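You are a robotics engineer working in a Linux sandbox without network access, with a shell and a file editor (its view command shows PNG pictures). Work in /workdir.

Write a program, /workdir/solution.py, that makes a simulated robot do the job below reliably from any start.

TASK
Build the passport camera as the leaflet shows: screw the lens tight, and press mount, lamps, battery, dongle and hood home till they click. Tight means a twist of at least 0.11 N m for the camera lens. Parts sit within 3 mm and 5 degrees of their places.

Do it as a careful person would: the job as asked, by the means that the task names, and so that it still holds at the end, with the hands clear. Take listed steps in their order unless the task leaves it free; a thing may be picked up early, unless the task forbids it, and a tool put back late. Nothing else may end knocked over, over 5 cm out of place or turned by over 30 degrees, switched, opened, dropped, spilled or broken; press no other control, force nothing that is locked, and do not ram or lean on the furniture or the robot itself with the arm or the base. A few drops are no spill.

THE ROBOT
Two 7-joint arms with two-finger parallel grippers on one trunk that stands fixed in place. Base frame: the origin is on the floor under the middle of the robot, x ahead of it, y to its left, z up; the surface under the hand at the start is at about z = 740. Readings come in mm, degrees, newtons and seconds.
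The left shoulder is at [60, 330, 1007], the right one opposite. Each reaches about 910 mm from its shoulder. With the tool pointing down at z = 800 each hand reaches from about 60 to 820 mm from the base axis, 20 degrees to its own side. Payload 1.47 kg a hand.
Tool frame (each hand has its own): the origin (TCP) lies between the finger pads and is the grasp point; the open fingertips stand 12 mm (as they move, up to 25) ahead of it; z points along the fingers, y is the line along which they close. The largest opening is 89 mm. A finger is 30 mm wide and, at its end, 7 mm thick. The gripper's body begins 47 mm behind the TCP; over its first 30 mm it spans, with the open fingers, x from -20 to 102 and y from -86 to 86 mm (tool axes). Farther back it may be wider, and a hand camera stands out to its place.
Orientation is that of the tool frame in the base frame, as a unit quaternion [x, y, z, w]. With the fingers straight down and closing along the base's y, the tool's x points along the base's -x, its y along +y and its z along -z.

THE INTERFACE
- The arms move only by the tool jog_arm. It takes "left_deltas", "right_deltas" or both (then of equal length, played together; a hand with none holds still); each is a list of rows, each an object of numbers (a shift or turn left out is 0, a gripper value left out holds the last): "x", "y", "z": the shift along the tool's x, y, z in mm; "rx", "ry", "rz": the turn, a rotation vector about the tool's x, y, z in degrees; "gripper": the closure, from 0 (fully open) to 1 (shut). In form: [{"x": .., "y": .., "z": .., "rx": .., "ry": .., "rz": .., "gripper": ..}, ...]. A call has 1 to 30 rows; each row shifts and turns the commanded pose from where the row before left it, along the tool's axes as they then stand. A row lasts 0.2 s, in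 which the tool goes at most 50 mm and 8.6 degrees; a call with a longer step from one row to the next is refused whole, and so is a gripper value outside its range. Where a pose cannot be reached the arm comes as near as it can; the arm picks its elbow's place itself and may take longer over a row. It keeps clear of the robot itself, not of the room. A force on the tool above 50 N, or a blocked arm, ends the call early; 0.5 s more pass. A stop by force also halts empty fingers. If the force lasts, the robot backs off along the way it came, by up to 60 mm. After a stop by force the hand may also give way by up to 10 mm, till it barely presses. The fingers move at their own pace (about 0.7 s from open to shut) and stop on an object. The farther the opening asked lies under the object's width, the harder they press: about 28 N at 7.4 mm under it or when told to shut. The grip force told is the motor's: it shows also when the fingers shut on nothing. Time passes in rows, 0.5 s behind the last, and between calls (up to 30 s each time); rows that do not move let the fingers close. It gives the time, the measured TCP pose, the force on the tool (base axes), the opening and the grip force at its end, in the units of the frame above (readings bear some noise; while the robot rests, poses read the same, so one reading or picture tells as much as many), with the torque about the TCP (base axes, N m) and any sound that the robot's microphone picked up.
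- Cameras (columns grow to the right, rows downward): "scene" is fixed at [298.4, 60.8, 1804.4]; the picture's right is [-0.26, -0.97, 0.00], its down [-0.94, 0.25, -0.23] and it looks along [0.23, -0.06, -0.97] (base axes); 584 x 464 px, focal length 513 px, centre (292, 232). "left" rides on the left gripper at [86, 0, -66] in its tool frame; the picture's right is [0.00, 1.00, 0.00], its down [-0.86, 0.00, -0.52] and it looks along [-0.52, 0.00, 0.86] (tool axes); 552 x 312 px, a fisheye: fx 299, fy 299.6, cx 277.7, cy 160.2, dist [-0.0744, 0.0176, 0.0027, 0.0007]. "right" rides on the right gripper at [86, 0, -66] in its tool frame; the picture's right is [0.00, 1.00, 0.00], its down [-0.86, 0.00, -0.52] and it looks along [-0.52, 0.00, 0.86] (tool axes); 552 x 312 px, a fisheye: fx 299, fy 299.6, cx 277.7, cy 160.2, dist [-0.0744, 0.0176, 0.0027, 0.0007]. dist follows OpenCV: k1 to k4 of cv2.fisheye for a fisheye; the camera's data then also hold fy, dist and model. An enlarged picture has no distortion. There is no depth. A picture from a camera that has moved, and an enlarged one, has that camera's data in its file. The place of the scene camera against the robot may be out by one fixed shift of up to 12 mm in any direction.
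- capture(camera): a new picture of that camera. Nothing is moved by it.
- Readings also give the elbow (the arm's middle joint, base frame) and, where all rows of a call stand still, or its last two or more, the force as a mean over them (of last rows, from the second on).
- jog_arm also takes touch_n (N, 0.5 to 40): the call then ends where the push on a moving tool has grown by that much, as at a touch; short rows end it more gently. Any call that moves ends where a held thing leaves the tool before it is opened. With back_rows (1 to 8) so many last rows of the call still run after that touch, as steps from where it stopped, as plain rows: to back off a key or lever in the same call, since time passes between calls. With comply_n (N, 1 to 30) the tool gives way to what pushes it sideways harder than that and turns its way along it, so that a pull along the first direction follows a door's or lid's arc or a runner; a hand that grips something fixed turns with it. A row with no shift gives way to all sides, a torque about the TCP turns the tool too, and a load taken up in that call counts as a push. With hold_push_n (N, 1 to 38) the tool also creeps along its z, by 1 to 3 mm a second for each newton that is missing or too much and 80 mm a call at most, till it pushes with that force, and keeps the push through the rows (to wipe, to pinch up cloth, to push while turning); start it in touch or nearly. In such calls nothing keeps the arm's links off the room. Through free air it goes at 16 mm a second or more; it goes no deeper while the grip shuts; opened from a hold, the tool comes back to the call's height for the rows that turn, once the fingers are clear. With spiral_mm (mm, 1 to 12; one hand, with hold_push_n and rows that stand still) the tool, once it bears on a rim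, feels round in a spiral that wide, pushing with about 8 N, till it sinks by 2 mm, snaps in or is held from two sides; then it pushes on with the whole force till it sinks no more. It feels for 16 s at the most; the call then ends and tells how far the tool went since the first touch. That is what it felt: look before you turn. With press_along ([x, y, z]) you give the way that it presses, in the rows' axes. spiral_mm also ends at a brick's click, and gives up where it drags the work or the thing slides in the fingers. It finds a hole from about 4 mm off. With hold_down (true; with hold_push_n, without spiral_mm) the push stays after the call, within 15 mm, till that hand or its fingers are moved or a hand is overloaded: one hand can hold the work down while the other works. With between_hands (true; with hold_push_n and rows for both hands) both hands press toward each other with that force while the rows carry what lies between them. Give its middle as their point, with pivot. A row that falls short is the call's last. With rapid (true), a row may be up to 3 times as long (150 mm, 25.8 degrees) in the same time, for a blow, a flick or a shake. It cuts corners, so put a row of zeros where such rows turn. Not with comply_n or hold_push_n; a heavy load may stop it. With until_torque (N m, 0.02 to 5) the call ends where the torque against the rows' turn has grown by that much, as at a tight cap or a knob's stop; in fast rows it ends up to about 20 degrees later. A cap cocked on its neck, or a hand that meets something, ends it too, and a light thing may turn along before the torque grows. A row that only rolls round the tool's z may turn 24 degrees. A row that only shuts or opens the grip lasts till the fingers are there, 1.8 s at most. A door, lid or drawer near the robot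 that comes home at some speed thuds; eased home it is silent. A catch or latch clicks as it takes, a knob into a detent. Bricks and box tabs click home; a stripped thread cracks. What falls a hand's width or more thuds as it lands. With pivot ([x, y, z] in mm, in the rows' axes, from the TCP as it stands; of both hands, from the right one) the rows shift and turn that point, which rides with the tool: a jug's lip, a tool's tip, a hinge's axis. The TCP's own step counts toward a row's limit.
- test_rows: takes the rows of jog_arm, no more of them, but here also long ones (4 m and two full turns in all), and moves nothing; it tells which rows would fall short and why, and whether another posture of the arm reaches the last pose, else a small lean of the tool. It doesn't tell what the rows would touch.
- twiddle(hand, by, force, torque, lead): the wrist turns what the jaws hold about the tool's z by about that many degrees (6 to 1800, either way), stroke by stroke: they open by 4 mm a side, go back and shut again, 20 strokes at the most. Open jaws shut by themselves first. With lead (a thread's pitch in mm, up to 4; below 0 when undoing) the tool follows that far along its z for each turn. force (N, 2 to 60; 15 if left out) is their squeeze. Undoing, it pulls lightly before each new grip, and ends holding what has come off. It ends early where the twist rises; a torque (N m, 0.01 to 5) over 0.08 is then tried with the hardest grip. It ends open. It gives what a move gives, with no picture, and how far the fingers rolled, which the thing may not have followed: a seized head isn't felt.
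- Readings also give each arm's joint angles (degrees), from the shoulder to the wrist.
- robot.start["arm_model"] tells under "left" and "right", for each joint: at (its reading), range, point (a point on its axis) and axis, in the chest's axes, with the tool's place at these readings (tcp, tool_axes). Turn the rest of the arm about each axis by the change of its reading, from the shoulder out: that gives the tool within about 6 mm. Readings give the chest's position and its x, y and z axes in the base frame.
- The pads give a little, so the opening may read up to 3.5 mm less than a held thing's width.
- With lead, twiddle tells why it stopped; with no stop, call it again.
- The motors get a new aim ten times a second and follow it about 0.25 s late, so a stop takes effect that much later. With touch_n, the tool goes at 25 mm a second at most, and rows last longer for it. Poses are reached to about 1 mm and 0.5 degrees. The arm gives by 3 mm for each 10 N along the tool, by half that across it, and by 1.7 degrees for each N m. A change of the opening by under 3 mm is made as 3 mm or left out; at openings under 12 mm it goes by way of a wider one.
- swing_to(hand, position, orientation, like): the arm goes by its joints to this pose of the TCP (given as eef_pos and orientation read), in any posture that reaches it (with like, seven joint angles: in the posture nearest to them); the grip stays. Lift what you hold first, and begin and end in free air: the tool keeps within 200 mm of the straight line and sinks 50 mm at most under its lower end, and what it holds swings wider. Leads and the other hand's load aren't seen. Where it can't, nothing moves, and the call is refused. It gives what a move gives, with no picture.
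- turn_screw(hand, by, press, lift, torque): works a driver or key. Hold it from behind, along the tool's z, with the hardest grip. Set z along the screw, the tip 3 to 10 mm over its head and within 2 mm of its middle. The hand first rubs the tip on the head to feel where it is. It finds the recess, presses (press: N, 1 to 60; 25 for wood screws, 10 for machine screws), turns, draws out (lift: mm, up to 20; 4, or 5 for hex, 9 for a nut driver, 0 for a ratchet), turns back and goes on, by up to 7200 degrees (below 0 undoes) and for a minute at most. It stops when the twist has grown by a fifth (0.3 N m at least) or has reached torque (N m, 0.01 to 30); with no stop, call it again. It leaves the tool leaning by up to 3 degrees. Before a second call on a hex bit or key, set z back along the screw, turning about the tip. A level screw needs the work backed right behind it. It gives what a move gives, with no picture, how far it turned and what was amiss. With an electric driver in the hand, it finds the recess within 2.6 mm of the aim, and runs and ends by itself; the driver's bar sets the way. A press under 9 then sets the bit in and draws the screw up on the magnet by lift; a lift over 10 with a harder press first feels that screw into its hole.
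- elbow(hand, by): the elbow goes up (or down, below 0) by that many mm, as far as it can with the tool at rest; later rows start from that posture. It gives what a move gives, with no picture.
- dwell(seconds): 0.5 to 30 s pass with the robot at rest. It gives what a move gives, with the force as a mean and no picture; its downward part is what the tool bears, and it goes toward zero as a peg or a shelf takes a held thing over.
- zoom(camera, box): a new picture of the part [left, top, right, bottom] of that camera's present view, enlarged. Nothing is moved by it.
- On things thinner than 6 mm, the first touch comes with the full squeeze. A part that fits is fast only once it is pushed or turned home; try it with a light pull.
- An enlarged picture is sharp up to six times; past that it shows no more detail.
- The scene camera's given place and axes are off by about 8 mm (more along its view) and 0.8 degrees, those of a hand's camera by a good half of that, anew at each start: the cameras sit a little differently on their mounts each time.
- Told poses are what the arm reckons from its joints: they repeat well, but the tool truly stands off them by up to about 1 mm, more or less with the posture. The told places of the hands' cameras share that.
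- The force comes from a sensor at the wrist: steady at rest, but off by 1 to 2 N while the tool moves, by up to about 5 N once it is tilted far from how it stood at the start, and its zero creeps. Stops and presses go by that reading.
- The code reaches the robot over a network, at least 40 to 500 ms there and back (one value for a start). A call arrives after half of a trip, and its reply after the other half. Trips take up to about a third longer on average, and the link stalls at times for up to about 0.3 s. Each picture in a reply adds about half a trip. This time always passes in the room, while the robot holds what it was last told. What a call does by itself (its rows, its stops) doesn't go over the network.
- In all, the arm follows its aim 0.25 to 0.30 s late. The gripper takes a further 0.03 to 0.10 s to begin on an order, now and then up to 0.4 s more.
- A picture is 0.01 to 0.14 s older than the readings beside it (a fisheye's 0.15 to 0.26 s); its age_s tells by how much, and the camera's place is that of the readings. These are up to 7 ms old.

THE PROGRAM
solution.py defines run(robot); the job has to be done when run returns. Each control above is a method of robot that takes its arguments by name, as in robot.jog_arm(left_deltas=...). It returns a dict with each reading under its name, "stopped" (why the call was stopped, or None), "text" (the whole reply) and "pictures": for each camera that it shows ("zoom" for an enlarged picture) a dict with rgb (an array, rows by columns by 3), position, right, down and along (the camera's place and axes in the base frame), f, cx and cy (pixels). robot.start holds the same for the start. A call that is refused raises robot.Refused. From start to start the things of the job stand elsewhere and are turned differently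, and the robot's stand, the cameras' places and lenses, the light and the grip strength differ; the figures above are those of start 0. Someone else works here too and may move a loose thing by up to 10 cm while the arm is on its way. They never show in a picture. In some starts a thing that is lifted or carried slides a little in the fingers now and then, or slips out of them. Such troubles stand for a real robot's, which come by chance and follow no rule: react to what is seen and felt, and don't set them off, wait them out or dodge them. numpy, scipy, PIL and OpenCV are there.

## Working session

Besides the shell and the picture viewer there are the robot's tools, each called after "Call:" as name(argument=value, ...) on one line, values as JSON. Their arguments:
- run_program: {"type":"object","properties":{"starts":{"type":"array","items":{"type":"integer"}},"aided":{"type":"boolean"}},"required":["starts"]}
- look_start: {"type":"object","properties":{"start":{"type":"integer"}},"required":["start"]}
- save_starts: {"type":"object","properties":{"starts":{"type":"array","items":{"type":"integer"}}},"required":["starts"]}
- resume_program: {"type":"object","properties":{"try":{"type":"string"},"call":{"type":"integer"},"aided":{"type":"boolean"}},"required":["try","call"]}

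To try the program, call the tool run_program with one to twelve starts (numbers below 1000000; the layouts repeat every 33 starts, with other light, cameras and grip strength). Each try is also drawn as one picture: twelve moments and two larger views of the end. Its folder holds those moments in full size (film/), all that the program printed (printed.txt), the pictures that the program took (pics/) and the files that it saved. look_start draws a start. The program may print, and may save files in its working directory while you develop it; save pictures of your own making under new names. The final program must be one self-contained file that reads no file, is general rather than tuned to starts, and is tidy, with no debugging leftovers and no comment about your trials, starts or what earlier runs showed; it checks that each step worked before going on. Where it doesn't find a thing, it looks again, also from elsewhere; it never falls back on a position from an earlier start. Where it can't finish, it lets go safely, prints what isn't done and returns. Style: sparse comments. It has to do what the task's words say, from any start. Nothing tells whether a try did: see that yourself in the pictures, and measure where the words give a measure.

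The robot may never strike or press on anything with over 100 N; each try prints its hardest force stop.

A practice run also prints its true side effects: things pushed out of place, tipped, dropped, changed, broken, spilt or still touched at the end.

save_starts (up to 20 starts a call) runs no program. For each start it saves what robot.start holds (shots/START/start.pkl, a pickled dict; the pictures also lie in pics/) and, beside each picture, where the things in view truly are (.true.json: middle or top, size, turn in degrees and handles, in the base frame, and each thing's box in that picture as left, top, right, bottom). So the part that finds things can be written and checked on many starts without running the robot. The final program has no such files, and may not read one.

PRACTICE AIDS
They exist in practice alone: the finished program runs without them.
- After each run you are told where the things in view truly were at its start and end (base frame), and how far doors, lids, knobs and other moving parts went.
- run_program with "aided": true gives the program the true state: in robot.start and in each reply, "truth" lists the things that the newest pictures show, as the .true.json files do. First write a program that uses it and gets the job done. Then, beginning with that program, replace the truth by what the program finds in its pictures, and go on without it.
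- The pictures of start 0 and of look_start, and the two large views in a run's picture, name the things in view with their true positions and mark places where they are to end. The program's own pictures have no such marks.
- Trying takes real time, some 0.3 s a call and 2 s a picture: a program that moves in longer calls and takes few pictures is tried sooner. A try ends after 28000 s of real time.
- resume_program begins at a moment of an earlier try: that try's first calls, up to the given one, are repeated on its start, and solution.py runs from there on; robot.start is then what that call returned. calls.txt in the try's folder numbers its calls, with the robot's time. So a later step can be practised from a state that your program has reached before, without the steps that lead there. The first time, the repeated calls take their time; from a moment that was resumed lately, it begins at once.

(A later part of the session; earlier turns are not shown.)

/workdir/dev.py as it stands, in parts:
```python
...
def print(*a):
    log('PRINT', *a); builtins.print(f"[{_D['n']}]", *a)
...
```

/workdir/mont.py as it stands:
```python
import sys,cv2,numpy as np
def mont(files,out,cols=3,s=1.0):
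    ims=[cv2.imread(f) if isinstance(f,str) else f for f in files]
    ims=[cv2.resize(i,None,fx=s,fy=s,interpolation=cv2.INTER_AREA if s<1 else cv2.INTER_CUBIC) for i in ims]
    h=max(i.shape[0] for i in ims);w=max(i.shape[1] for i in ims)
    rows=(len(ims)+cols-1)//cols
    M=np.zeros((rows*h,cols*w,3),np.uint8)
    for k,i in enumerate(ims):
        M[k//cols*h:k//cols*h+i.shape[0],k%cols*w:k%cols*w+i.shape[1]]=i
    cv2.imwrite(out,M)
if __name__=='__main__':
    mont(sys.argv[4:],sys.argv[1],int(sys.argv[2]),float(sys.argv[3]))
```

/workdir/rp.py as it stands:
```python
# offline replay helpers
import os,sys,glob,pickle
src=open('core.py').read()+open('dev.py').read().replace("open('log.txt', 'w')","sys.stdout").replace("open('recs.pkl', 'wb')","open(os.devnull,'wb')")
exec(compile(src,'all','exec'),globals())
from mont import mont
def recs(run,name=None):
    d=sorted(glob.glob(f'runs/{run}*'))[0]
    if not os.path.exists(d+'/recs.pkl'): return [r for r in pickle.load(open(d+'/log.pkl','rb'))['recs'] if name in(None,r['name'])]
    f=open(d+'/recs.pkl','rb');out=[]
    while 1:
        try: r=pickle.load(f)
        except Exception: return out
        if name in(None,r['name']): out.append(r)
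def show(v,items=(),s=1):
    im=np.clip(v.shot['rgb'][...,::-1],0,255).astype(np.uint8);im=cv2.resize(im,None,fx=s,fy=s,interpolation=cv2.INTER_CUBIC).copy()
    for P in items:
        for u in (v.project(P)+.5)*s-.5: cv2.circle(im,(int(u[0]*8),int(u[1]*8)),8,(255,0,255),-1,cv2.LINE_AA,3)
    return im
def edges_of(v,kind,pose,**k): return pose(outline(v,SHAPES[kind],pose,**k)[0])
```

```bash
cd /workdir && sed -n 1375,1612p runs/023_start0/log.txt | grep -v "jog_arm [0-9]*r  *=>\|capture\|zoom" | cut -c1-200 | head -120
```

```text
 ==== DONE dongle TRUE [568.0, -65.0, 788.0] yaw-94.0 tilt2 z[766.0, 810.0] want [569.6 -63.8 766. ] TRUE [619.0, 20.0, 760.0] yaw-93.0 tilt0 z[740.0, 781.0]
 ==== INSTALL lens [-30.   0.  39.] after call 750
 take( lens<489.5,401.3,740.0 yaw0.0 z1.000> (-30.00 0.00 38.60))
   choose -> (Plan(2.8 l <489.5,401.3,779.8 y30 p0> w42 o56 -> <621.5,51.3,778.6 yaw-45.0 z1.000>) True) 
  #751 1867s L jog_arm 17r g56 => <490.1,401.4,829.2 y30 p-0> w56.1 F[0.9, 0.2, 0.1] 
  examine( L lens<489.5,401.3,740.0 yaw0.0 z1.000>)
   -> False lens<488.3,401.1,739.4 yaw0.0 z1.000>TRUE [488.0, 400.0, 762.0] yaw-179.0 tilt0 z[740.0, 784.0]
   choose -> (Plan(1.9 l <488.3,401.1,779.2 y30 p0> w42 o56 -> <621.5,51.3,778.6 yaw-45.0 z1.000>) True) 
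  #753 1869s L jog_arm 2r g56 => <487.7,400.8,829.2 y30 p-0> w56.1 F[1.0, 0.2, -0.2] 
  #754 1873s L jog_arm 14r touch_n=5 => <488.0,401.1,779.1 y30 p-0> w56.1 F[0.7, 0.2, 0.3] 
  #755 1875s L jog_arm 1r g34 => <488.1,401.1,779.3 y30 p-0> w41.7 F[0.5, 0.4, 0.4] 
  -> (Plan(1.9 l <488.3,401.1,779.2 y30 p0> w42 o56 -> <621.5,51.3,778.6 yaw-45.0 z1.000>) True) 
 insert( L <621.5,51.3,778.6 yaw-45.0 z1.000> (-30.00 0.00 38.60))
  !! MOVED camera lens [488.0, 401.0, 762.0] yaw-178.0 -> [594.0, 97.0, 795.0] yaw164.0 tilt31
  #756 1879s L jog_arm 18r g50 => <621.4,50.8,835.5 y-15 p0> w49.5 F[0.8, 0.4, 0.0] 
  #757 1882s L dwell  seconds=2 => <621.3,51.3,835.2 y-15 p0> w49.5 F[0.6, 0.4, 0.1] 
  !! DROPPED lens TRUE [594.0, 97.0, 795.0] yaw164.0 tilt31 z[763.0, 828.0] row 14 housing <619.7,21.4,740.0 yaw-93.4 z1.000>
  SETBACK in insert: DROP lens
 PRINT Looking again: DROP lens
 empty_hands()
 prepare()
 survey()
  #760 1889s L jog_arm 18r g89 => <405.0,160.0,1079.3 y0 p31> w88.8 F[0.6, 0.7, -0.9] 
  #761 1890s L jog_arm 2r g89 => <405.2,159.9,1079.4 y0 p31> w88.8 F[0.5, 0.7, -1.0] 
  #763 1894s L jog_arm 8r g89 => <555.2,219.2,1080.0 y0 p31> w88.8 F[0.7, 1.0, -1.0] 
  #765 1897s L jog_arm 8r g89 => <695.2,159.3,1079.8 y0 p36> w88.8 F[0.5, 1.1, -0.9] 
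  park( L)
  #768 1908s R jog_arm 20r g89 => <403.3,-158.9,1080.9 y0 p31> w88.8 F[-0.9, -0.2, 1.4] 
  #769 1909s R jog_arm 2r g89 => <403.9,-160.6,1080.9 y0 p31> w88.8 F[-0.8, -0.2, 1.3] 
  #771 1912s R jog_arm 8r g89 => <554.1,-219.9,1080.4 y0 p31> w88.8 F[-0.8, 0.0, 1.3] 
  #773 1916s R jog_arm 8r g89 => <694.1,-159.4,1081.1 y0 p36> w88.8 F[-0.7, -0.2, 1.4] 
  fit housing moved [ 0.2  2.2 -0. ] turn [ 0.   0.  -0.9] share 0.81
  fit housing moved [-0.1  1.5 -0. ] turn [ 0.   0.  -1.3] share 0.85
  fit housing moved [ 0.8  1.9 -0. ] turn [-0.   0.  -1.2] share 0.86
  fit housing moved [-0.9  2.1 -0. ] turn [-0.   0.  -1.2] share 0.75
  fit housing moved [-1.2  2.6  0. ] turn [-0.   0.  -1.4] share 0.95
  fit housing moved [ 0.7  0.7 -0. ] turn [0.  0.  0.2] share 0.82
  fit housing moved [ 0.2  0.2 -0. ] turn [ 0.  0. -0.] share 0.89
  fit housing moved [ 1.   0.6 -0. ] turn [0. 0. 0.] share 0.84
  fit housing moved [-0.8  1.1 -0. ] turn [-0.  0. -0.] share 0.81
  fit housing moved [-0.9  1.8  0. ] turn [-0.   0.  -0.1] share 0.94
  -> None housing <618.8,22.6,740.0 yaw-93.4 z1.000> loose hoo(684,439):0.72 len(599,100):0.16 clutter 3015 cpu3.1
 ==== INSTALL lens [-30.   0.  39.] after call 774
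 take( lens<599.4,99.8,766.0 yaw0.0 z1.000> (-30.00 0.00 38.60))
   choose -> (Plan(5.3 l <599.4,99.8,805.8 y15 p0> w42 o49 -> <620.6,52.6,778.6 yaw-15.0 z1.000>) True) 
  park( R)
  #776 1931s L jog_arm 23r g49 => <599.6,99.5,855.4 y15 p0> w48.9 F[0.7, 0.6, -0.1] 
  examine( L lens<599.4,99.8,766.0 yaw0.0 z1.000>)
   -> True lens<582.9,96.8,775.4 yaw2.6 z0.852>TRUE [594.0, 97.0, 795.0] yaw164.0 tilt31 z[763.0, 828.0] cpu19.4
   choose -> (Plan(4.6 l <589.4,97.0,811.0 y2 p0> w42 o56 -> <420.0,100.0,740.0 yaw-29.1 z1.000>) False) 
  #783 1969s L jog_arm 17r g56 => <589.8,96.5,861.2 y1 p0> w55.5 F[0.7, 0.6, -0.1] 
  #784 1973s L jog_arm 14r touch_n=5 => <589.4,97.4,811.9 y1 p0> w55.5 F[0.5, 0.5, 0.1] 
  #785 1975s L jog_arm 1r g34 => <589.4,97.5,812.0 y2 p0> w42.0 F[0.6, 0.8, 0.1] 
  -> (Plan(4.6 l <589.4,97.0,811.0 y2 p0> w42 o56 -> <420.0,100.0,740.0 yaw-29.1 z1.000>) False)  cpu20.1
 set_down( L <420.0,100.0,740.0 yaw-29.1 z1.000>)
  #787 1982s L jog_arm 7r touch_n=5 => <408.4,106.5,785.3 y-30 p32> w42.0 F[0.4, 1.4, -2.2] 
  #788 1985s L jog_arm 10r touch_n=4.00 => <408.3,106.3,774.0 y-30 p32> w42.0 F[0.5, 1.5, -1.0] 10 : TOUCH
  #789 1987s L jog_arm 1r g56 => <408.4,106.3,774.0 y-30 p32> w56.1 F[0.6, 1.6, -1.0] 
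 take( lens<420.0,100.0,740.0 yaw-29.1 z1.000> (-30.00 0.00 38.60))
   choose -> (Plan(1.8 l <420.0,100.0,779.8 y-30 p0> w42 o56 -> <620.6,52.6,778.6 yaw-29.1 z1.000>) True) 
  #792 1993s L jog_arm 9r g56 => <420.5,99.6,829.6 y-30 p-0> w56.1 F[0.9, 0.4, -0.2] 
  examine( L lens<420.0,100.0,740.0 yaw-29.1 z1.000>)
   -> True lens<419.9,99.7,739.0 yaw-0.0 z1.000>TRUE [420.0, 99.0, 762.0] yaw135.0 tilt0 z[740.0, 784.0] cpu9.4
   choose -> (Plan(2.2 l <419.9,99.7,778.8 y-45 p0> w42 o56 -> <620.6,52.6,778.6 yaw15.0 z1.000>) True) 
  #799 2021s L jog_arm 17r g56 => <419.3,99.6,828.7 y-45 p-0> w56.1 F[0.8, 0.5, -0.1] 
  #800 2025s L jog_arm 14r touch_n=5 => <419.9,99.4,779.4 y-45 p-0> w56.1 F[0.6, 0.3, 0.2] 
  #801 2027s L jog_arm 1r g34 => <419.9,99.4,779.5 y-45 p-0> w42.0 F[0.9, 0.6, 0.4] 
  -> (Plan(2.2 l <419.9,99.7,778.8 y-45 p0> w42 o56 -> <620.6,52.6,778.6 yaw15.0 z1.000>) True)  cpu9.6
 insert( L <620.6,52.6,778.6 yaw15.0 z1.000> (-30.00 0.00 38.60))
  sight( L (-30.00 0.00 38.60))
   fit lens moved [-0.1  0.1 -0. ] turn [-0.  -0.1 -0. ] share 0.73
   fit housing moved [ 1.1 -1.6 -0.7] turn [ 0.  -0.  -0.1] share 0.81
   fit mount moved [-0.1  0.2 -0. ] turn [0.  0.  0.1] share 0.88
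   -> <621.6,51.2,777.9 yaw15.3 z1.000> hold <-0.3,-0.0,40.5 y-45 p-0> at <620.5,52.4,795.7 yaw15.3 z1.000> TRUE [620.0, 52.0, 819.0] yaw151.0 tilt0 z[796.0, 841.0] housing <619.9,21.1,740.0 yaw-93.4 
  #805 2035s L jog_arm 7r touch_n=4.00 => <622.2,51.5,823.7 y-30 p0> w42.0 F[0.7, 1.4, 0.8] 
 #806 2036s L jog_arm 1r g49 => <622.3,51.7,822.5 y-30 p0> w48.9 F[0.8, 0.4, -0.1] 
 press( lens (-30.00 0.00 38.60))
  #808 2040s L jog_arm 3r g29 => <622.1,51.3,872.3 y-30 p0> w28.8 F[0.8, 0.3, -0.1] 
  fit housing moved [-0.1  0.1 -0.9] turn [-0.  0.  0.] share 0.93
  #811 2044s L jog_arm 11r touch_n=4.00 => <621.7,51.7,850.4 y-30 p0> w28.8 F[0.6, 0.7, 0.7] 8 : TOUCH
  #812 2046s L jog_arm 5r hold_push_n=5 => <621.7,51.6,850.3 y-30 p0> w28.8 F[0.1, 1.6, 5.5] 
  #813 2048s L jog_arm 5r hold_push_n=2 => <621.7,51.6,850.3 y-30 p0> w29.1 F[0.5, 0.7, 2.5] 
  -> 2.82 
 screw( (-30.00 0.00 38.60))
  #815 2053s L jog_arm 10r g56 => <622.1,50.8,860.0 y-72 p-0> w56.1 F[0.6, 0.4, 0.1] 
  fit housing moved [-0.  -0.6 -0.7] turn [-0.  0.  0.] share 0.95
  fit lens moved [-0.2  0.1  2.8] turn [-0. -0. -0.] share 0.64
  #818 2059s L jog_arm 13r touch_n=5 => <621.4,50.0,808.9 y-72 p0> w56.1 F[1.0, 0.5, -0.2] 
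  #819 2060s L jog_arm 2r g54 => <621.5,50.0,809.2 y-72 p0> w52.8 F[0.8, 0.4, 0.0] 
  #820 2062s L jog_arm 1r g0 => <621.1,50.7,810.3 y-72 p0> w41.1 F[0.1, 1.0, 2.5] 
  #821 2063s L jog_arm 1r g54 => <621.1,50.8,809.3 y-72 p0> w54.3 F[0.7, 0.5, -0.1] 
  #822 2067s L jog_arm 16r g54 => <621.5,50.9,810.0 y19 p0> w54.3 F[0.6, 0.5, -0.2] 
  #823 2069s L jog_arm 1r g0 => <621.3,51.1,810.0 y19 p0> w41.1 F[0.7, 0.5, -0.3] 
  #824 2071s L jog_arm 1r g54 => <621.3,51.1,810.0 y19 p0> w54.3 F[0.5, 0.5, -0.1] 
  #825 2072s L jog_arm 2r g54 => <621.3,51.1,810.0 y19 p0> w54.3 F[0.6, 0.6, -0.2] 
  #826 2113s L twiddle  by=600 force=3 torque=0.18 lead=1.00 => <621.7,51.1,808.7 y-41 p-0> w61.5 F[0.9, 0.9, -0.3] J[ 14  42  16  85 -13  55  -8] fingers rolled: 600.0 | strokes: 5
  #827 2114s L jog_arm 1r g60 => <621.7,51.1,808.7 y-41 p-0> w61.5 F[0.6, 0.9, -0.4] 
  #828 2118s L jog_arm 12r g54 => <620.2,51.7,809.9 y19 p-0> w54.3 F[0.7, 0.4, -0.3] 
  #829 2156s L twiddle  by=600 force=3 torque=0.18 lead=1.00 => <622.0,50.5,807.8 y-46 p-0> w62.1 F[0.7, 0.6, -0.9] J[ 16  42  13  85 -10  55 -14] fingers rolled: 461.0 | strokes: 5 | stopped: the twi
  #830 2157s L jog_arm 1r g60 => <621.9,50.5,807.8 y-46 p-0> w59.1 F[0.8, 0.6, -0.3] 
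  #831 2160s L jog_arm 13r g54 => <620.6,51.1,810.2 y19 p-0> w54.0 F[0.5, 0.9, -0.4] 
  #832 2172s L twiddle  by=600 force=3 torque=0.18 lead=1.00 => <620.9,50.9,809.9 y14 p-0> w62.1 F[0.4, 0.5, -0.1] J[25 40  1 86 -1 54 41] fingers rolled: 1.0 | strokes: 2 | stopped: the twist at the 
  #833 2174s L jog_arm 1r g60 => <620.9,51.0,809.9 y14 p-0> w59.1 F[0.3, 0.6, -0.5] 
 press( lens (-30.00 0.00 38.60))
  #835 2179s L jog_arm 6r g29 => <621.3,50.7,871.8 y0 p-0> w29.1 F[0.4, 0.7, -0.3] 
  fit housing moved [-0.2  1.1 -1. ] turn [ 0.   0.  -0.2] share 0.90
  #838 2183s L jog_arm 11r touch_n=4.00 => <621.3,51.0,847.7 y-0 p0> w28.8 F[0.3, 0.9, 0.6] 11 : TOUCH
  #839 2185s L jog_arm 5r hold_push_n=5 => <621.4,50.8,847.5 y-0 p0> w28.8 F[-0.8, 0.7, 5.3] 
  #840 2187s L jog_arm 5r hold_push_n=2 => <621.3,50.9,847.6 y-0 p0> w28.8 F[1.0, 1.1, 2.4] 
  -> 0.12 
 ==== DONE lens TRUE [621.0, 51.0, 801.0] yaw155.0 tilt0 z[779.0, 823.0] want [621.4  51.5 778.6] TRUE [619.0, 21.0, 760.0] yaw-94.0 tilt0 z[740.0, 781.0]
 ==== INSTALL hood [-30.   0.  75.] after call 841
 take( hood<684.1,439.2,740.0 yaw0.0 z1.000> (-30.00 0.00 75))
   choose -> (Plan(3.1 l <684.1,439.2,772.5 y30 p0> w51.6 o66 -> <621.4,51.5,815.0 yaw-45.0 z1.000>) True) 
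  #842 2194s L jog_arm 18r g66 => <683.3,439.1,822.0 y30 p0> w66.0 F[0.6, 0.6, -0.2] 
  examine( L hood<684.1,439.2,740.0 yaw0.0 z1.000>)
   -> False hood<684.8,439.0,739.9 yaw0.0 z1.000>TRUE [684.0, 438.0, 752.0] yaw-8.0 tilt0 z[740.0, 764.0]
   choose -> (Plan(2.3 l <684.8,439.0,772.4 y30 p0> w51.6 o66 -> <621.4,51.5,815.0 yaw-45.0 z1.000>) True) 
  #844 2196s L jog_arm 3r g66 => <684.4,438.8,822.1 y30 p0> w66.0 F[0.2, 0.8, -0.4] 
  #845 2200s L jog_arm 14r touch_n=5 => <684.7,438.7,772.2 y30 p0> w66.0 F[0.5, 0.5, -0.1] 
```

```bash
cd /workdir && cat > t30.py <<'E'
exec(open('rp.py').read())
for run in sys.argv[2:]:
  last=None
  for r in recs(run):
    t=[x for x in r['truth_after'] if sys.argv[1] in x['name']]
    s=[(x['centre'],x['tilt']) for x in t]
    if s!=last: builtins.print(run,r['name'],r['n'],s)
    last=s
E
python t30.py filter 023_start0; ls runs/023_start0 runs/023_start0/film
```

```text
023_start0 survey 20 [([764.0, 160.0, 745.0], 0)]
023_start0 survey 141 [([734.0, 159.0, 745.0], 0)]
023_start0 sight 186 [([620.0, 52.0, 801.0], 0)]
023_start0 press 194 [([621.0, 51.0, 783.0], 0)]
runs/023_start0:
calls.txt
film
film.png
log.pkl
log.txt
pics
printed.txt
recs.pkl
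solution.py

runs/023_start0/film:
00_0s.png
01_53s.png
02_109s.png
03_213s.png
04_331s.png
05_519s.png
06_752s.png
07_927s.png
08_1152s.png
09_1496s.png
10_1853s.png
11_2286s.png
```

View /workdir/runs/023_start0/film.png

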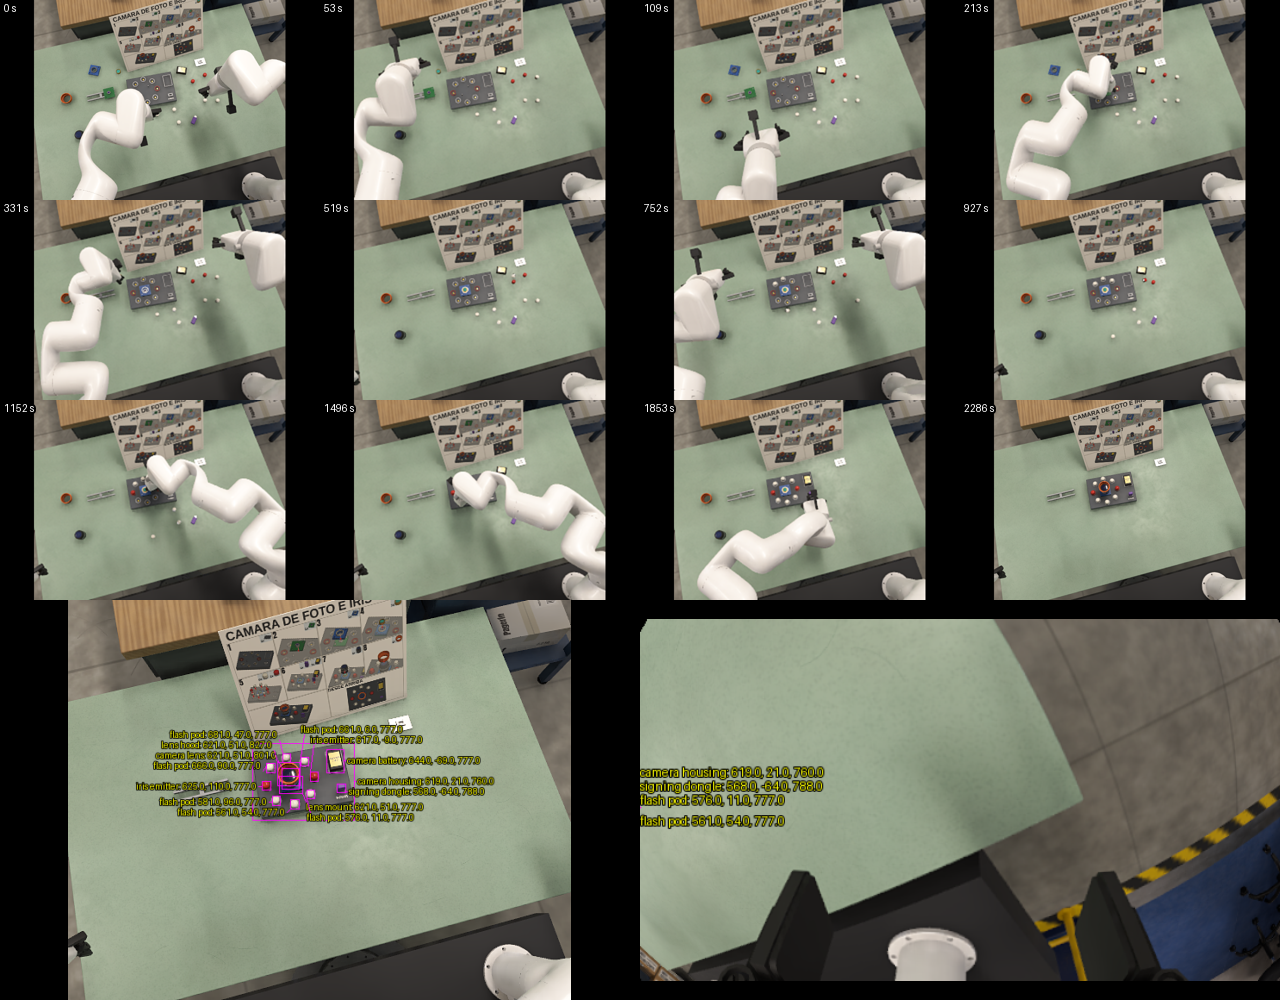

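```bash
cd /workdir && tail -75 runs/023_start0/log.txt | grep -v "capture\|zoom" | cut -c1-220 | tail -42; python - <<'E'
exec(open('rp.py').read())
r=recs('023_start0')[-1]
builtins.print(r['name'],r['n'])
for t in r['truth_after']: builtins.print({k:v for k,v in t.items() if k not in('size',)})
E
```

```text
  fit housing moved [ 0.4 -0.4 -0. ] turn [ 0.  0. -0.] share 0.90
  fit housing moved [ 0.9 -0.3 -0. ] turn [ 0.  0. -0.] share 0.89
  fit housing moved [-0.   0.9 -0. ] turn [-0.   0.   0.1] share 0.89
  fit housing moved [-1.   2.1 -0. ] turn [-0.  0.  0.] share 0.95
  fit housing moved [-0.7  0.4  0. ] turn [-0.   0.   0.1] share 1.00
  -> None housing <618.8,21.1,740.0 yaw-93.1 z1.000> loose hoo(682,439):0.83 clutter 139 cpu2.7
 ==== INSTALL hood [-30.   0.  75.] after call 864
 take( hood<682.1,438.8,740.0 yaw0.0 z1.000> (-30.00 0.00 75))
   choose -> (Plan(2.9 l <682.1,438.8,772.5 y15 p0> w51.6 o66 -> <620.5,51.1,815.0 yaw-30.0 z1.000>) True) 
  #865 2242s L jog_arm 19r g66 => <681.5,438.9,822.2 y15 p-0> w66.0 F[0.5, 0.6, -0.1] 
  examine( L hood<682.1,438.8,740.0 yaw0.0 z1.000>)
   -> False hood<682.1,438.2,740.0 yaw0.0 z1.000>TRUE [682.0, 437.0, 752.0] yaw2.0 tilt0 z[740.0, 764.0]
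   choose -> (Plan(2.3 l <682.1,438.2,772.4 y15 p0> w51.6 o66 -> <620.5,51.1,815.0 yaw-30.0 z1.000>) True) 
  #867 2244s L jog_arm 2r g66 => <681.6,438.9,822.5 y15 p-0> w66.0 F[0.5, 0.5, -0.1] 
  #868 2248s L jog_arm 14r touch_n=5 => <681.7,438.3,773.2 y15 p-0> w66.0 F[0.6, 0.6, -0.1] 
  #869 2250s L jog_arm 1r g44 => <681.8,438.4,773.6 y15 p-0> w50.4 F[0.4, 0.8, -0.3] 
  -> (Plan(2.3 l <682.1,438.2,772.4 y15 p0> w51.6 o66 -> <620.5,51.1,815.0 yaw-30.0 z1.000>) True) 
 insert( L <620.5,51.1,815.0 yaw-30.0 z1.000> (-30.00 0.00 75))
  #870 2254s L jog_arm 19r => <620.6,50.7,868.5 y-15 p-0> w50.4 F[0.7, 0.7, -0.3] 
  sight( L (-30.00 0.00 75))
   fit hood moved [ 0.2 -0.   0. ] turn [ 0.1  0.3 -0. ] share 0.76
   fit housing moved [ 0.9  0.5 -0.8] turn [-0.  -0.  -0.4] share 0.89
   fit lens moved [-0.2 -0.   0.1] turn [ 0. -0. -0.] share 0.52
   -> <621.4,51.5,814.2 yaw-29.7 z1.000> hold <0.6,-0.0,33.6 y15 p0> at <621.1,50.5,834.9 yaw-29.8 z1.000> TRUE [620.0, 50.0, 847.0] yaw-28.0 tilt0 z[835.0, 859.0] housing <619.8,21.6,740.0 yaw-93.5 z1.000> TRUE [619.0, 
  #872 2256s L jog_arm 2r => <620.8,52.3,863.6 y-15 p-0> w50.4 F[0.7, 0.7, -0.1] 
  #873 2260s L jog_arm 14r touch_n=4.00 => <621.7,51.4,849.5 y-15 p-0> w50.4 F[0.4, 0.8, 0.7] 14 : TOUCH
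  #874 2262s L jog_arm 5r hold_push_n=5 => <621.9,51.1,849.4 y-15 p0> w50.4 F[0.1, 0.9, 5.1] 
  #875 2264s L jog_arm 5r hold_push_n=8 => <622.0,51.2,849.3 y-15 p0> w50.4 F[-0.4, 0.6, 8.6] 
  #876 2266s L jog_arm 5r hold_push_n=14 => <621.8,51.2,849.2 y-15 p1> w50.4 F[0.1, 0.9, 14.2] 
  #877 2268s L jog_arm 5r hold_push_n=20 => <621.1,51.4,847.7 y-15 p1> w50.4 F[-0.3, 0.9, 19.5] heard: snap
  #878 2270s L jog_arm 5r hold_push_n=2 => <621.4,51.3,847.7 y-15 p0> w50.4 F[0.6, -0.9, 2.5] 
 #879 2271s L jog_arm 1r g57 => <620.1,52.2,845.7 y-15 p-0> w57.6 F[0.7, 0.7, -0.5] 
 #880 2273s L jog_arm 5r => <620.6,51.8,878.3 y-15 p-0> w57.6 F[0.5, 0.9, -0.2] 
 ==== DONE hood TRUE [621.0, 51.0, 827.0] yaw-29.0 tilt0 z[815.0, 839.0] want [621.6  51.6 815. ] TRUE [619.0, 21.0, 760.0] yaw-94.0 tilt0 z[740.0, 781.0]
 empty_hands()
  #881 2275s L jog_arm 5r => <620.7,51.6,902.7 y-15 p-0> w57.6 F[0.5, 0.5, -0.3] 
 park( L)
  #882 2280s L jog_arm 23r => <329.2,530.0,959.3 y30 p-0> w57.6 F[0.7, 0.3, -0.3] 
 park( R)
  #883 2285s R jog_arm 20r => <329.7,-529.7,961.2 y-30 p0> w88.8 F[-0.8, -0.4, 1.6] 
 PRINT The camera is built.
 maxrss 307
sight 870
{'name': 'camera housing', 'centre': [619.0, 21.0, 760.0], 'yaw': -94.0, 'tilt': 0, 'foot_top_z': [740.0, 781.0]}
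{'name': 'sensor board', 'centre': [621.0, 50.0, 772.0], 'yaw': -93.0, 'tilt': 0, 'foot_top_z': [766.0, 777.0]}
{'name': 'lens filter', 'centre': [621.0, 51.0, 783.0], 'yaw': 16.0, 'tilt': 0, 'foot_top_z': [778.0, 788.0]}
{'name': 'lens mount', 'centre': [621.0, 51.0, 777.0], 'yaw': -93.0, 'tilt': 0, 'foot_top_z': [770.0, 784.0]}
{'name': 'camera lens', 'centre': [621.0, 51.0, 801.0], 'yaw': 155.0, 'tilt': 0, 'foot_top_z': [779.0, 823.0]}
{'name': 'lens hood', 'centre': [620.0, 50.0, 847.0], 'yaw': -28.0, 'tilt': 0, 'foot_top_z': [835.0, 859.0]}
{'name': 'iris emitter', 'centre': [617.0, -9.0, 777.0], 'yaw': 147.0, 'tilt': 0, 'foot_top_z': [766.0, 787.0]}
{'name': 'flash pod', 'centre': [681.0, 47.0, 777.0], 'yaw': 180.0, 'tilt': 0, 'foot_top_z': [766.0, 787.0]}
{'name': 'flash pod', 'centre': [576.0, 11.0, 777.0], 'yaw': -14.0, 'tilt': 0, 'foot_top_z': [766.0, 787.0]}
{'name': 'flash pod', 'centre': [581.0, 96.0, 777.0], 'yaw': -16.0, 'tilt': 0, 'foot_top_z': [766.0, 787.0]}
{'name': 'iris emitter', 'centre': [625.0, 110.0, 777.0], 'yaw': 107.0, 'tilt': 0, 'foot_top_z': [766.0, 787.0]}
{'name': 'flash pod', 'centre': [561.0, 54.0, 777.0], 'yaw': 9.0, 'tilt': 0, 'foot_top_z': [766.0, 787.0]}
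{'name': 'flash pod', 'centre': [661.0, 6.0, 777.0], 'yaw': -2.0, 'tilt': 0, 'foot_top_z': [766.0, 787.0]}
{'name': 'flash pod', 'centre': [666.0, 90.0, 777.0], 'yaw': -45.0, 'tilt': 0, 'foot_top_z': [766.0, 787.0]}
{'name': 'camera battery', 'centre': [644.0, -69.0, 777.0], 'yaw': -94.0, 'tilt': 0, 'foot_top_z': [766.0, 788.0]}
{'name': 'signing dongle', 'centre': [568.0, -64.0, 788.0], 'yaw': -94.0, 'tilt': 1, 'foot_top_z': [766.0, 810.0]}
```

```bash
cd /workdir && ls runs/023_start0/pics | tail -5; tail -5 runs/023_start0/calls.txt | cut -c1-200; for r in 019_start4 019_start8 020_start14 020_start15; do python t30.py filter $r | tail -1; done; sed -n 385,470p runs/023_start13/log.txt | grep -v "capture\|zoom\|fit housing" | cut -c1-220
```

```text
933_right.png
935_zoom.json
935_zoom.png
940_zoom.json
940_zoom.png
879 2270.9 s jog_arm
880 2272.8 s jog_arm
881 2274.8 s jog_arm
882 2280.4 s jog_arm
883 2285.4 s jog_arm
019_start4 press 96 [([501.0, 143.0, 783.0], 0)]
019_start8 examine 357 [([462.0, 21.0, 783.0], 0)]
020_start14 press 96 [([567.0, 74.0, 783.0], 0)]
020_start15 press 125 [([606.0, 78.0, 783.0], 0)]
  -> None housing <654.2,141.5,740.0 yaw-76.8 z1.000> loose hoo(836,443):0.79 don(515,-291):0.78 len(434,404):0.49 emi(735,-86):0.36 pod(456,163):0.84 emi(516,112):0.34 pod(671,-262):0.84 bat(486,-64):0.31 pod(798,-196):
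 ==== INSTALL pod [-30.  60.  26.] after call 210
 take( pod<797.6,-196.2,740.0 yaw0.0 z1.000> (-30.00 60.00 26))
   choose -> (Plan(5.6 r <793.9,-196.2,777.1 y0 p38> w18.9 o33 -> <705.7,184.4,766.0 yaw30.0 z1.000>) True) 
  !! MOVED flash pod [796.0, -195.0, 750.0] yaw-175.0 -> [838.0, -114.0, 750.0] yaw146.0 tilt90
  #211 401s R jog_arm 16r g33 => <794.3,-195.4,826.7 y-0 p38> w32.5 F[-1.5, -0.7, 0.4] 
  examine( R pod<797.6,-196.2,740.0 yaw0.0 z1.000>)
   SETBACK in examine: the pod is not where it was
  SETBACK in take: the pod is not where it was
 PRINT Looking again: the pod is not where it was
 empty_hands()
  #213 404s R jog_arm 5r => <794.4,-196.4,852.3 y-0 p38> w32.5 F[-1.5, -0.9, 0.6] 
 prepare()
 survey()
  park( R)
   #214 409s R jog_arm 24r => <329.7,-529.5,959.6 y-30 p0> w32.5 F[0.0, 0.1, -0.1] 
  #215 414s L jog_arm 20r g89 => <405.2,159.4,1080.1 y0 p31> w88.4 F[-0.3, 1.2, -0.3] 
  #216 415s L jog_arm 2r g89 => <405.2,159.6,1080.1 y-0 p31> w88.4 F[-0.1, 0.8, -0.4] 
  #218 417s L jog_arm 8r g89 => <554.8,220.1,1079.6 y-0 p31> w88.4 F[-0.1, 0.9, -0.4] 
  #220 420s L jog_arm 8r g89 => <694.3,159.8,1080.2 y0 p36> w88.4 F[0.0, 0.8, -0.3] 
  park( L)
   #222 425s L jog_arm 24r => <329.8,530.2,959.7 y30 p0> w88.7 F[-0.1, 0.7, -0.6] 
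  #223 430s R jog_arm 20r g89 => <405.2,-160.4,1080.3 y0 p31> w88.7 F[-1.6, -0.9, 0.6] 
  #224 431s R jog_arm 1r g89 => <405.2,-160.4,1080.2 y0 p31> w88.7 F[-1.5, -0.7, 0.4] 
  #226 433s R jog_arm 8r g89 => <555.8,-220.4,1079.9 y0 p31> w88.7 F[-1.1, -0.9, 0.5] 
  #228 435s R jog_arm 8r g89 => <695.0,-160.2,1079.9 y-0 p36> w88.7 F[-1.3, -0.9, 0.7] 
  -> None housing <654.4,141.3,740.0 yaw-76.9 z1.000> loose emi(736,-88):0.74 don(515,-290):0.72 hoo(835,443):0.71 emi(514,109):0.40 pod(455,163):0.88 bat(486,-63):0.37 pod(671,-262):0.84 len(434,404):0.28 pod(457,38):0.
 ==== INSTALL pod [-30.  60.  26.] after call 229
 take( pod<615.9,63.8,775.5 yaw0.0 z0.000> (-30.00 60.00 26))
  #230 446s R jog_arm 25r g40 => <615.5,54.2,864.5 y30 p-0> w40.5 F[0.1, -0.4, -0.2] 
  examine( R pod<615.9,63.8,775.5 yaw0.0 z0.000>)
   #232 454s R jog_arm 18r => <615.6,53.6,864.7 y130 p-0> w40.5 F[0.1, -0.5, -0.4] 
   #234 464s R jog_arm 30r => <615.1,54.1,864.7 y-68 p-0> w40.5 F[-0.1, -0.7, -0.5] 
   #235 465s R jog_arm 2r => <615.2,53.8,864.4 y-70 p-0> w40.5 F[0.1, -0.5, -0.4] 
   -> True pod<638.8,46.5,785.2 y-96 p-0>TRUE [564.0, -17.0, 750.0] yaw-61.0 tilt0 z[740.0, 761.0] cpu13.5
   choose -> (Plan(28.9 r <632.6,47.1,800.5 y-6 p0> w18.9 o33 -> <389.3,-160.0,754.8 y-90 p-0>) False) 
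  #237 476s R jog_arm 14r g33 => <632.3,46.6,850.9 y-6 p-0> w32.5 F[0.0, -0.5, -0.6] 
  #238 479s R jog_arm 14r touch_n=5 => <632.4,47.3,801.3 y-6 p-0> w32.5 F[0.1, -0.3, -0.2] 
  #239 480s R jog_arm 1r g11 => <632.4,47.4,801.5 y-6 p-0> w10.4 F[0.2, -0.2, -0.2] 
  #240 481s R jog_arm 1r g33 => <632.4,47.4,801.5 y-6 p-0> w32.5 F[0.3, -0.3, -0.3] 
  SETBACK in take: the fingers missed the pod
 PRINT Looking again: the fingers missed the pod
 empty_hands()
  #241 483s R jog_arm 5r => <632.1,47.2,826.3 y-6 p-0> w32.5 F[0.1, -0.4, -0.5] 
 prepare()
 survey()
  park( R)
   #242 489s R jog_arm 28r => <329.9,-530.0,961.1 y-30 p-0> w32.5 F[0.2, -0.1, -0.5] 
  #243 493s L jog_arm 16r g89 => <354.7,290.0,1079.7 y0 p31> w88.4 F[-0.1, 0.9, -0.2] 
  #244 494s L jog_arm 1r g89 => <354.7,290.2,1079.6 y0 p31> w88.4 F[-0.1, 0.8, -0.4] 
  #246 496s L jog_arm 8r g89 => <504.5,350.8,1079.6 y0 p31> w88.4 F[0.0, 0.8, -0.4] 
  #248 498s L jog_arm 8r g89 => <644.7,289.7,1079.8 y-0 p36> w88.4 F[0.1, 0.8, -0.4] 
  #250 502s R jog_arm 16r g89 => <354.6,-290.0,1080.5 y-0 p31> w88.7 F[-1.1, -1.0, 0.6] 
  #251 503s R jog_arm 2r g89 => <354.6,-290.2,1080.6 y-0 p31> w88.7 F[-1.1, -0.8, 0.5] 
```

```bash
cd /workdir && sed -n 500,945p runs/023_start16/log.txt | grep  "take(\|examine\|-> \|SETBACK\|MOVED\|r g[0-9]* => .*w[0-9]\.\|1r g1" | grep -v "choose\|fit " | cut -c1-250; echo; sed -n 470,865p runs/023_start13/log.txt | grep  "take(\|examine\|-> \|SETBACK\|MOVED\|1r g1" | grep -v "choose\|fit " | cut -c1-250
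```

```text
  -> None housing <636.2,-89.8,740.0 yaw-89.8 z1.000> loose don(560,-332):0.80 hoo(775,239):0.78 len(433,260):0.61 bat(472,-191):0.51 pod(517,-103):0.81 emi(535,-438):0.20 emi(738,-493):0.15 pod(632,-406):0.35 pod(431,-348):0.34 pod(567,-173):0.19 po
 take( pod<556.7,-172.9,775.5 yaw90.0 z0.000> (12.43 42.43 26))
  examine( R pod<556.7,-172.9,775.5 yaw90.0 z0.000>)
   -> True pod<597.3,-173.1,785.2 y-48 p0>TRUE [515.0, -104.0, 750.0] yaw-114.0 tilt0 z[740.0, 761.0] cpu11.7
  #300 651s R jog_arm 1r g11 => <592.1,-176.9,801.0 y41 p0> w11.1 F[0.2, 0.6, 0.4] 
  SETBACK in take: the fingers missed the pod
  -> None housing <636.2,-90.0,740.0 yaw-89.9 z1.000> loose don(559,-333):0.88 hoo(774,238):0.72 len(432,262):0.55 bat(472,-193):0.42 pod(629,-404):0.84 pod(433,-343):0.83 emi(536,-438):0.32 emi(737,-492):0.22 pod(520,-102):0.34 pod(612,-543):0.27 po
 take( pod<628.8,-403.7,740.0 yaw0.0 z1.000> (12.43 42.43 26))
  examine( R pod<628.8,-403.7,740.0 yaw0.0 z1.000>)
   -> False pod<627.2,-403.4,740.1 yaw-0.0 z1.000>TRUE [627.0, -403.0, 750.0] yaw128.0 tilt0 z[740.0, 761.0]
  #322 694s R jog_arm 1r g11 => <627.1,-403.7,773.9 y0 p-0> w18.9 F[0.0, 0.4, 0.3] 
  -> (Plan(2.5 r <627.2,-403.4,773.3 y0 p0> w18.9 o33 -> <678.6,-102.3,766.0 yaw30.0 z1.000>) True) 
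   -> <677.1,-103.0,766.1 yaw29.8 z1.000> hold <-0.3,0.0,33.7 y-0 p-0> at <677.9,-102.4,792.4 yaw29.8 z1.000> TRUE [678.0, -102.0, 802.0] yaw158.0 tilt0 z[792.0, 813.0] housing <634.7,-90.6,740.0 yaw-89.9 z1.000> TRUE [634.0, -90.0, 760.0] yaw-90.0 t
 take( pod<579.0,-150.8,775.5 yaw0.0 z0.000> (-72.43 42.43 26))
  examine( R pod<579.0,-150.8,775.5 yaw0.0 z0.000>)
   SETBACK in examine: the pod is not where it was
  SETBACK in take: the pod is not where it was
  -> None housing <636.2,-89.7,740.0 yaw-89.9 z1.000> loose don(559,-332):0.76 hoo(776,238):0.72 len(433,260):0.52 bat(471,-191):0.40 pod(517,-103):0.83 emi(534,-437):0.30 emi(742,-491):0.14 pod(433,-347):0.23 pod(567,-178):0.16 pod(610,-546):0.07 cl
 take( pod<557.1,-178.2,775.5 yaw90.0 z0.000> (-72.43 42.43 26))
  examine( R pod<557.1,-178.2,775.5 yaw90.0 z0.000>)
   SETBACK in examine: the pod is not where it was
  SETBACK in take: the pod is not where it was
  -> None housing <636.2,-90.4,740.0 yaw-90.0 z1.000> loose don(558,-334):0.84 hoo(775,239):0.82 len(432,262):0.80 bat(471,-191):0.45 emi(740,-491):0.33 emi(536,-438):0.28 pod(431,-345):0.74 pod(521,-103):0.38 pod(607,-543):0.17 pod(566,-182):0.07 cl
 take( pod<556.5,-182.0,775.5 yaw90.0 z0.000> (-72.43 42.43 26))
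  examine( R pod<556.5,-182.0,775.5 yaw90.0 z0.000>)
   -> True pod<596.0,-181.3,785.2 y-125 p0>TRUE [676.0, -102.0, 777.0] yaw157.0 tilt0 z[766.0, 787.0] cpu10.8
  #392 878s R jog_arm 1r g11 => <581.1,-169.0,801.3 y-35 p30> w12.9 F[0.2, 0.2, 0.6] 1 : the held thing left the tool
  SETBACK in take: the fingers missed the pod
  -> None housing <636.3,-89.8,740.0 yaw-90.0 z1.000> loose hoo(775,239):0.80 don(559,-333):0.76 len(433,261):0.62 bat(471,-190):0.45 pod(517,-103):0.82 emi(534,-439):0.24 pod(432,-345):0.70 emi(740,-493):0.14 pod(567,-173):0.26 pod(609,-544):0.16 cl
 take( pod<557.2,-172.8,775.5 yaw90.0 z0.000> (-72.43 42.43 26))
  examine( R pod<557.2,-172.8,775.5 yaw90.0 z0.000>)
   -> True pod<596.9,-173.0,785.2 y-48 p0>TRUE [677.0, -102.0, 777.0] yaw157.0 tilt0 z[766.0, 787.0] cpu10.8
  #420 954s R jog_arm 1r g11 => <592.1,-176.8,801.0 y42 p0> w10.8 F[-0.1, -0.1, 1.1] 
  SETBACK in take: the fingers missed the pod
  -> None housing <636.3,-90.1,740.0 yaw-89.9 z1.000> loose don(559,-333):0.84 hoo(776,239):0.76 len(432,262):0.53 bat(471,-192):0.41 pod(433,-344):0.85 emi(537,-436):0.34 pod(518,-103):0.75 emi(740,-491):0.24 pod(612,-543):0.27 pod(566,-161):0.06 cl
 take( pod<561.1,-152.7,775.5 yaw30.0 z0.000> (-72.43 42.43 26))
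  examine( R pod<561.1,-152.7,775.5 yaw30.0 z0.000>)
   -> True pod<596.0,-171.4,785.2 y-29 p0>TRUE [677.0, -102.0, 777.0] yaw157.0 tilt0 z[766.0, 787.0] cpu11.0
  #447 1023s R jog_arm 1r g11 => <589.0,-186.3,801.9 y61 p14> w11.1 F[-2.7, -0.9, 5.4] 
  SETBACK in take: the fingers missed the pod
  -> None housing <636.4,-90.2,740.0 yaw-90.1 z1.000> loose don(558,-332):0.78 hoo(776,237):0.76 len(432,262):0.61 bat(470,-191):0.48 pod(518,-105):0.86 emi(535,-438):0.17 emi(742,-491):0.16 pod(435,-347):0.29 pod(567,-172):0.17 pod(760,-209):0.13 cl
 take( pod<556.6,-171.9,775.5 yaw90.0 z0.000> (-72.43 42.43 26))
  examine( R pod<556.6,-171.9,775.5 yaw90.0 z0.000>)
   -> True pod<596.2,-181.7,785.2 y-125 p0>TRUE [676.0, -102.0, 777.0] yaw157.0 tilt0 z[766.0, 787.0] cpu11.0
  #477 1101s R jog_arm 1r g11 => <587.7,-173.9,802.1 y-35 p14> w11.1 F[-0.3, 0.5, 3.9] 
  SETBACK in take: the fingers missed the pod
  -> None housing <636.3,-90.4,740.0 yaw-90.1 z1.000> loose hoo(775,239):0.85 don(559,-333):0.85 len(432,262):0.79 bat(472,-193):0.43 emi(537,-438):0.33 pod(432,-344):0.83 pod(518,-103):0.77 emi(737,-491):0.20 pod(611,-544):0.20 pod(567,-173):0.18 cl
 take( pod<556.7,-173.4,775.5 yaw90.0 z0.000> (-72.43 42.43 26))
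  examine( R pod<556.7,-173.4,775.5 yaw90.0 z0.000>)
   -> True pod<598.5,-181.6,785.2 y-125 p0>TRUE [676.0, -102.0, 777.0] yaw157.0 tilt0 z[766.0, 787.0] cpu11.2
  #505 1173s R jog_arm 1r g11 => <589.2,-174.9,802.6 y-35 p14> w10.8 F[-1.5, -0.7, 4.4] 
  SETBACK in take: the fingers missed the pod

  -> None housing <654.2,141.0,740.0 yaw-76.9 z1.000> loose don(514,-291):0.79 hoo(837,443):0.69 len(434,403):0.57 pod(670,-262):0.84 bat(486,-63):0.30 emi(516,110):0.29 emi(737,-85):0.28 pod(457,163):0.39 pod(457,39):0.34 pod(623,-123):0.27 pod(567,
 take( pod<670.1,-261.7,740.0 yaw0.0 z1.000> (-30.00 60.00 26))
  examine( R pod<670.1,-261.7,740.0 yaw0.0 z1.000>)
   -> False pod<669.5,-261.9,740.1 yaw-0.0 z1.000>TRUE [669.0, -262.0, 750.0] yaw64.0 tilt0 z[740.0, 761.0]
  #261 523s R jog_arm 1r g11 => <665.4,-261.1,777.6 y-0 p38> w18.9 F[-1.1, -1.1, 1.1] 
  -> (Plan(5.0 r <665.8,-261.9,777.2 y0 p38> w18.9 o33 -> <705.8,183.8,766.0 yaw30.0 z1.000>) True) 
   -> <705.2,183.8,765.6 yaw29.8 z1.000> hold <-19.3,0.0,32.1 y-0 p38> at <705.1,183.7,792.6 yaw29.7 z1.000> TRUE [705.0, 184.0, 802.0] yaw94.0 tilt0 z[792.0, 812.0] housing <653.5,141.1,740.0 yaw-77.0 z1.000> TRUE [653.0, 141.0, 760.0] yaw-77.0 tilt
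  -> 0.25 
 take( pod<609.9,58.7,775.5 yaw30.0 z0.000> (12.43 42.43 26))
  examine( L pod<609.9,58.7,775.5 yaw30.0 z0.000>)
   -> True pod<616.0,42.8,777.2 yaw99.8 z-0.279>TRUE [564.0, -17.0, 750.0] yaw-61.0 tilt0 z[740.0, 761.0] cpu14.8
  #296 617s L jog_arm 1r g11 => <631.4,46.0,801.5 y13 p7> w10.9 F[0.0, 0.4, 0.2] 
  SETBACK in take: the fingers missed the pod
  -> None housing <654.1,141.3,740.0 yaw-76.9 z1.000> loose emi(736,-88):0.76 don(515,-290):0.70 hoo(835,442):0.63 emi(513,113):0.62 bat(486,-64):0.39 pod(456,41):0.86 pod(455,164):0.83 pod(626,-124):0.82 len(434,404):0.16 pod(565,-20):0.42 pod(605,3
 take( pod<594.6,39.2,775.5 yaw90.0 z0.000> (12.43 42.43 26))
  examine( R pod<594.6,39.2,775.5 yaw90.0 z0.000>)
   -> True pod<639.0,49.4,775.6 yaw-77.2 z0.000>TRUE [564.0, -17.0, 750.0] yaw-61.0 tilt0 z[740.0, 761.0] cpu10.9
  #324 688s R jog_arm 1r g12 => <629.1,47.0,794.4 y-77 p0> w15.6 F[-1.7, -2.0, 0.8] 
  SETBACK in take: the fingers missed the pod
  -> None housing <654.6,141.7,740.0 yaw-76.7 z1.000> loose don(515,-290):0.80 hoo(836,444):0.76 len(433,404):0.50 pod(456,163):0.89 emi(737,-87):0.37 emi(516,111):0.34 bat(487,-63):0.31 pod(457,40):0.37 pod(627,-121):0.30 pod(566,-20):0.27 pod(604,5
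 take( pod<594.4,50.3,775.5 yaw90.0 z0.000> (12.43 42.43 26))
  examine( R pod<594.4,50.3,775.5 yaw90.0 z0.000>)
   -> True pod<638.4,47.7,785.2 y-79 p-0>TRUE [564.0, -17.0, 750.0] yaw-61.0 tilt0 z[740.0, 761.0] cpu10.6
  #352 764s R jog_arm 1r g11 => <631.8,46.8,801.1 y11 p0> w11.2 F[0.5, 0.0, 0.2] 
  SETBACK in take: the fingers missed the pod
  -> None housing <654.5,141.7,740.0 yaw-76.8 z1.000> loose don(515,-291):0.75 hoo(836,443):0.70 emi(515,112):0.39 emi(737,-86):0.36 bat(486,-64):0.35 pod(456,164):0.85 pod(456,41):0.84 len(433,406):0.17 pod(567,-18):0.35 pod(627,-123):0.34 pod(607,4
 take( pod<596.5,41.4,775.5 yaw90.0 z0.000> (12.43 42.43 26))
  examine( R pod<596.5,41.4,775.5 yaw90.0 z0.000>)
   -> True pod<638.1,45.0,785.2 y-102 p-0>TRUE [564.0, -17.0, 750.0] yaw-61.0 tilt0 z[740.0, 761.0] cpu9.7
  #380 840s R jog_arm 1r g11 => <624.1,49.8,802.0 y-12 p22> w10.9 F[-1.9, 0.2, 5.5] 
  SETBACK in take: the fingers missed the pod
  -> None housing <654.4,142.0,740.0 yaw-76.7 z1.000> loose don(515,-291):0.78 hoo(835,443):0.70 emi(514,112):0.66 len(433,402):0.48 bat(486,-64):0.33 emi(736,-86):0.29 pod(457,162):0.77 pod(458,39):0.34 pod(624,-122):0.31 pod(568,-20):0.20 pod(603,4
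 take( pod<593.4,48.1,775.5 yaw90.0 z0.000> (12.43 42.43 26))
  examine( L pod<593.4,48.1,775.5 yaw90.0 z0.000>)
   SETBACK in examine: the pod is not where it was
  SETBACK in take: the pod is not where it was
  -> None housing <654.2,141.6,740.0 yaw-76.7 z1.000> loose emi(737,-87):0.79 don(516,-289):0.70 emi(513,112):0.63 hoo(835,442):0.61 bat(486,-64):0.42 pod(626,-124):0.88 pod(456,42):0.85 pod(455,164):0.84 len(434,404):0.19 pod(565,-19):0.40 pod(605,4
 take( pod<595.4,39.6,775.5 yaw90.0 z0.000> (12.43 42.43 26))
  examine( R pod<595.4,39.6,775.5 yaw90.0 z0.000>)
   -> True pod<633.8,44.6,785.2 y-102 p-0>TRUE [564.0, -17.0, 750.0] yaw-61.0 tilt0 z[740.0, 761.0] cpu10.1
  #430 970s R jog_arm 1r g11 => <616.0,50.4,799.3 y-12 p30> w11.6 F[-0.8, 3.0, 1.8] J[ 17  45  28  91 -66  45  95] 
  SETBACK in take: the fingers missed the pod
  -> None housing <654.3,141.8,740.0 yaw-76.7 z1.000> loose don(515,-290):0.86 hoo(834,444):0.75 len(434,403):0.47 emi(516,110):0.37 pod(457,163):0.86 emi(736,-86):0.36 bat(486,-64):0.36 pod(457,40):0.41 pod(625,-123):0.37 pod(567,-13):0.26 pod(604,5
 take( pod<593.7,50.4,775.5 yaw90.0 z0.000> (12.43 42.43 26))
  examine( R pod<593.7,50.4,775.5 yaw90.0 z0.000>)
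   -> True pod<639.0,46.8,785.2 y-95 p0>TRUE [564.0, -17.0, 750.0] yaw-61.0 tilt0 z[740.0, 761.0] cpu10.9
  #458 1046s R jog_arm 1r g11 => <632.6,47.8,800.1 y-5 p0> w10.9 F[0.4, 0.7, 0.1] 
  SETBACK in take: the fingers missed the pod
```

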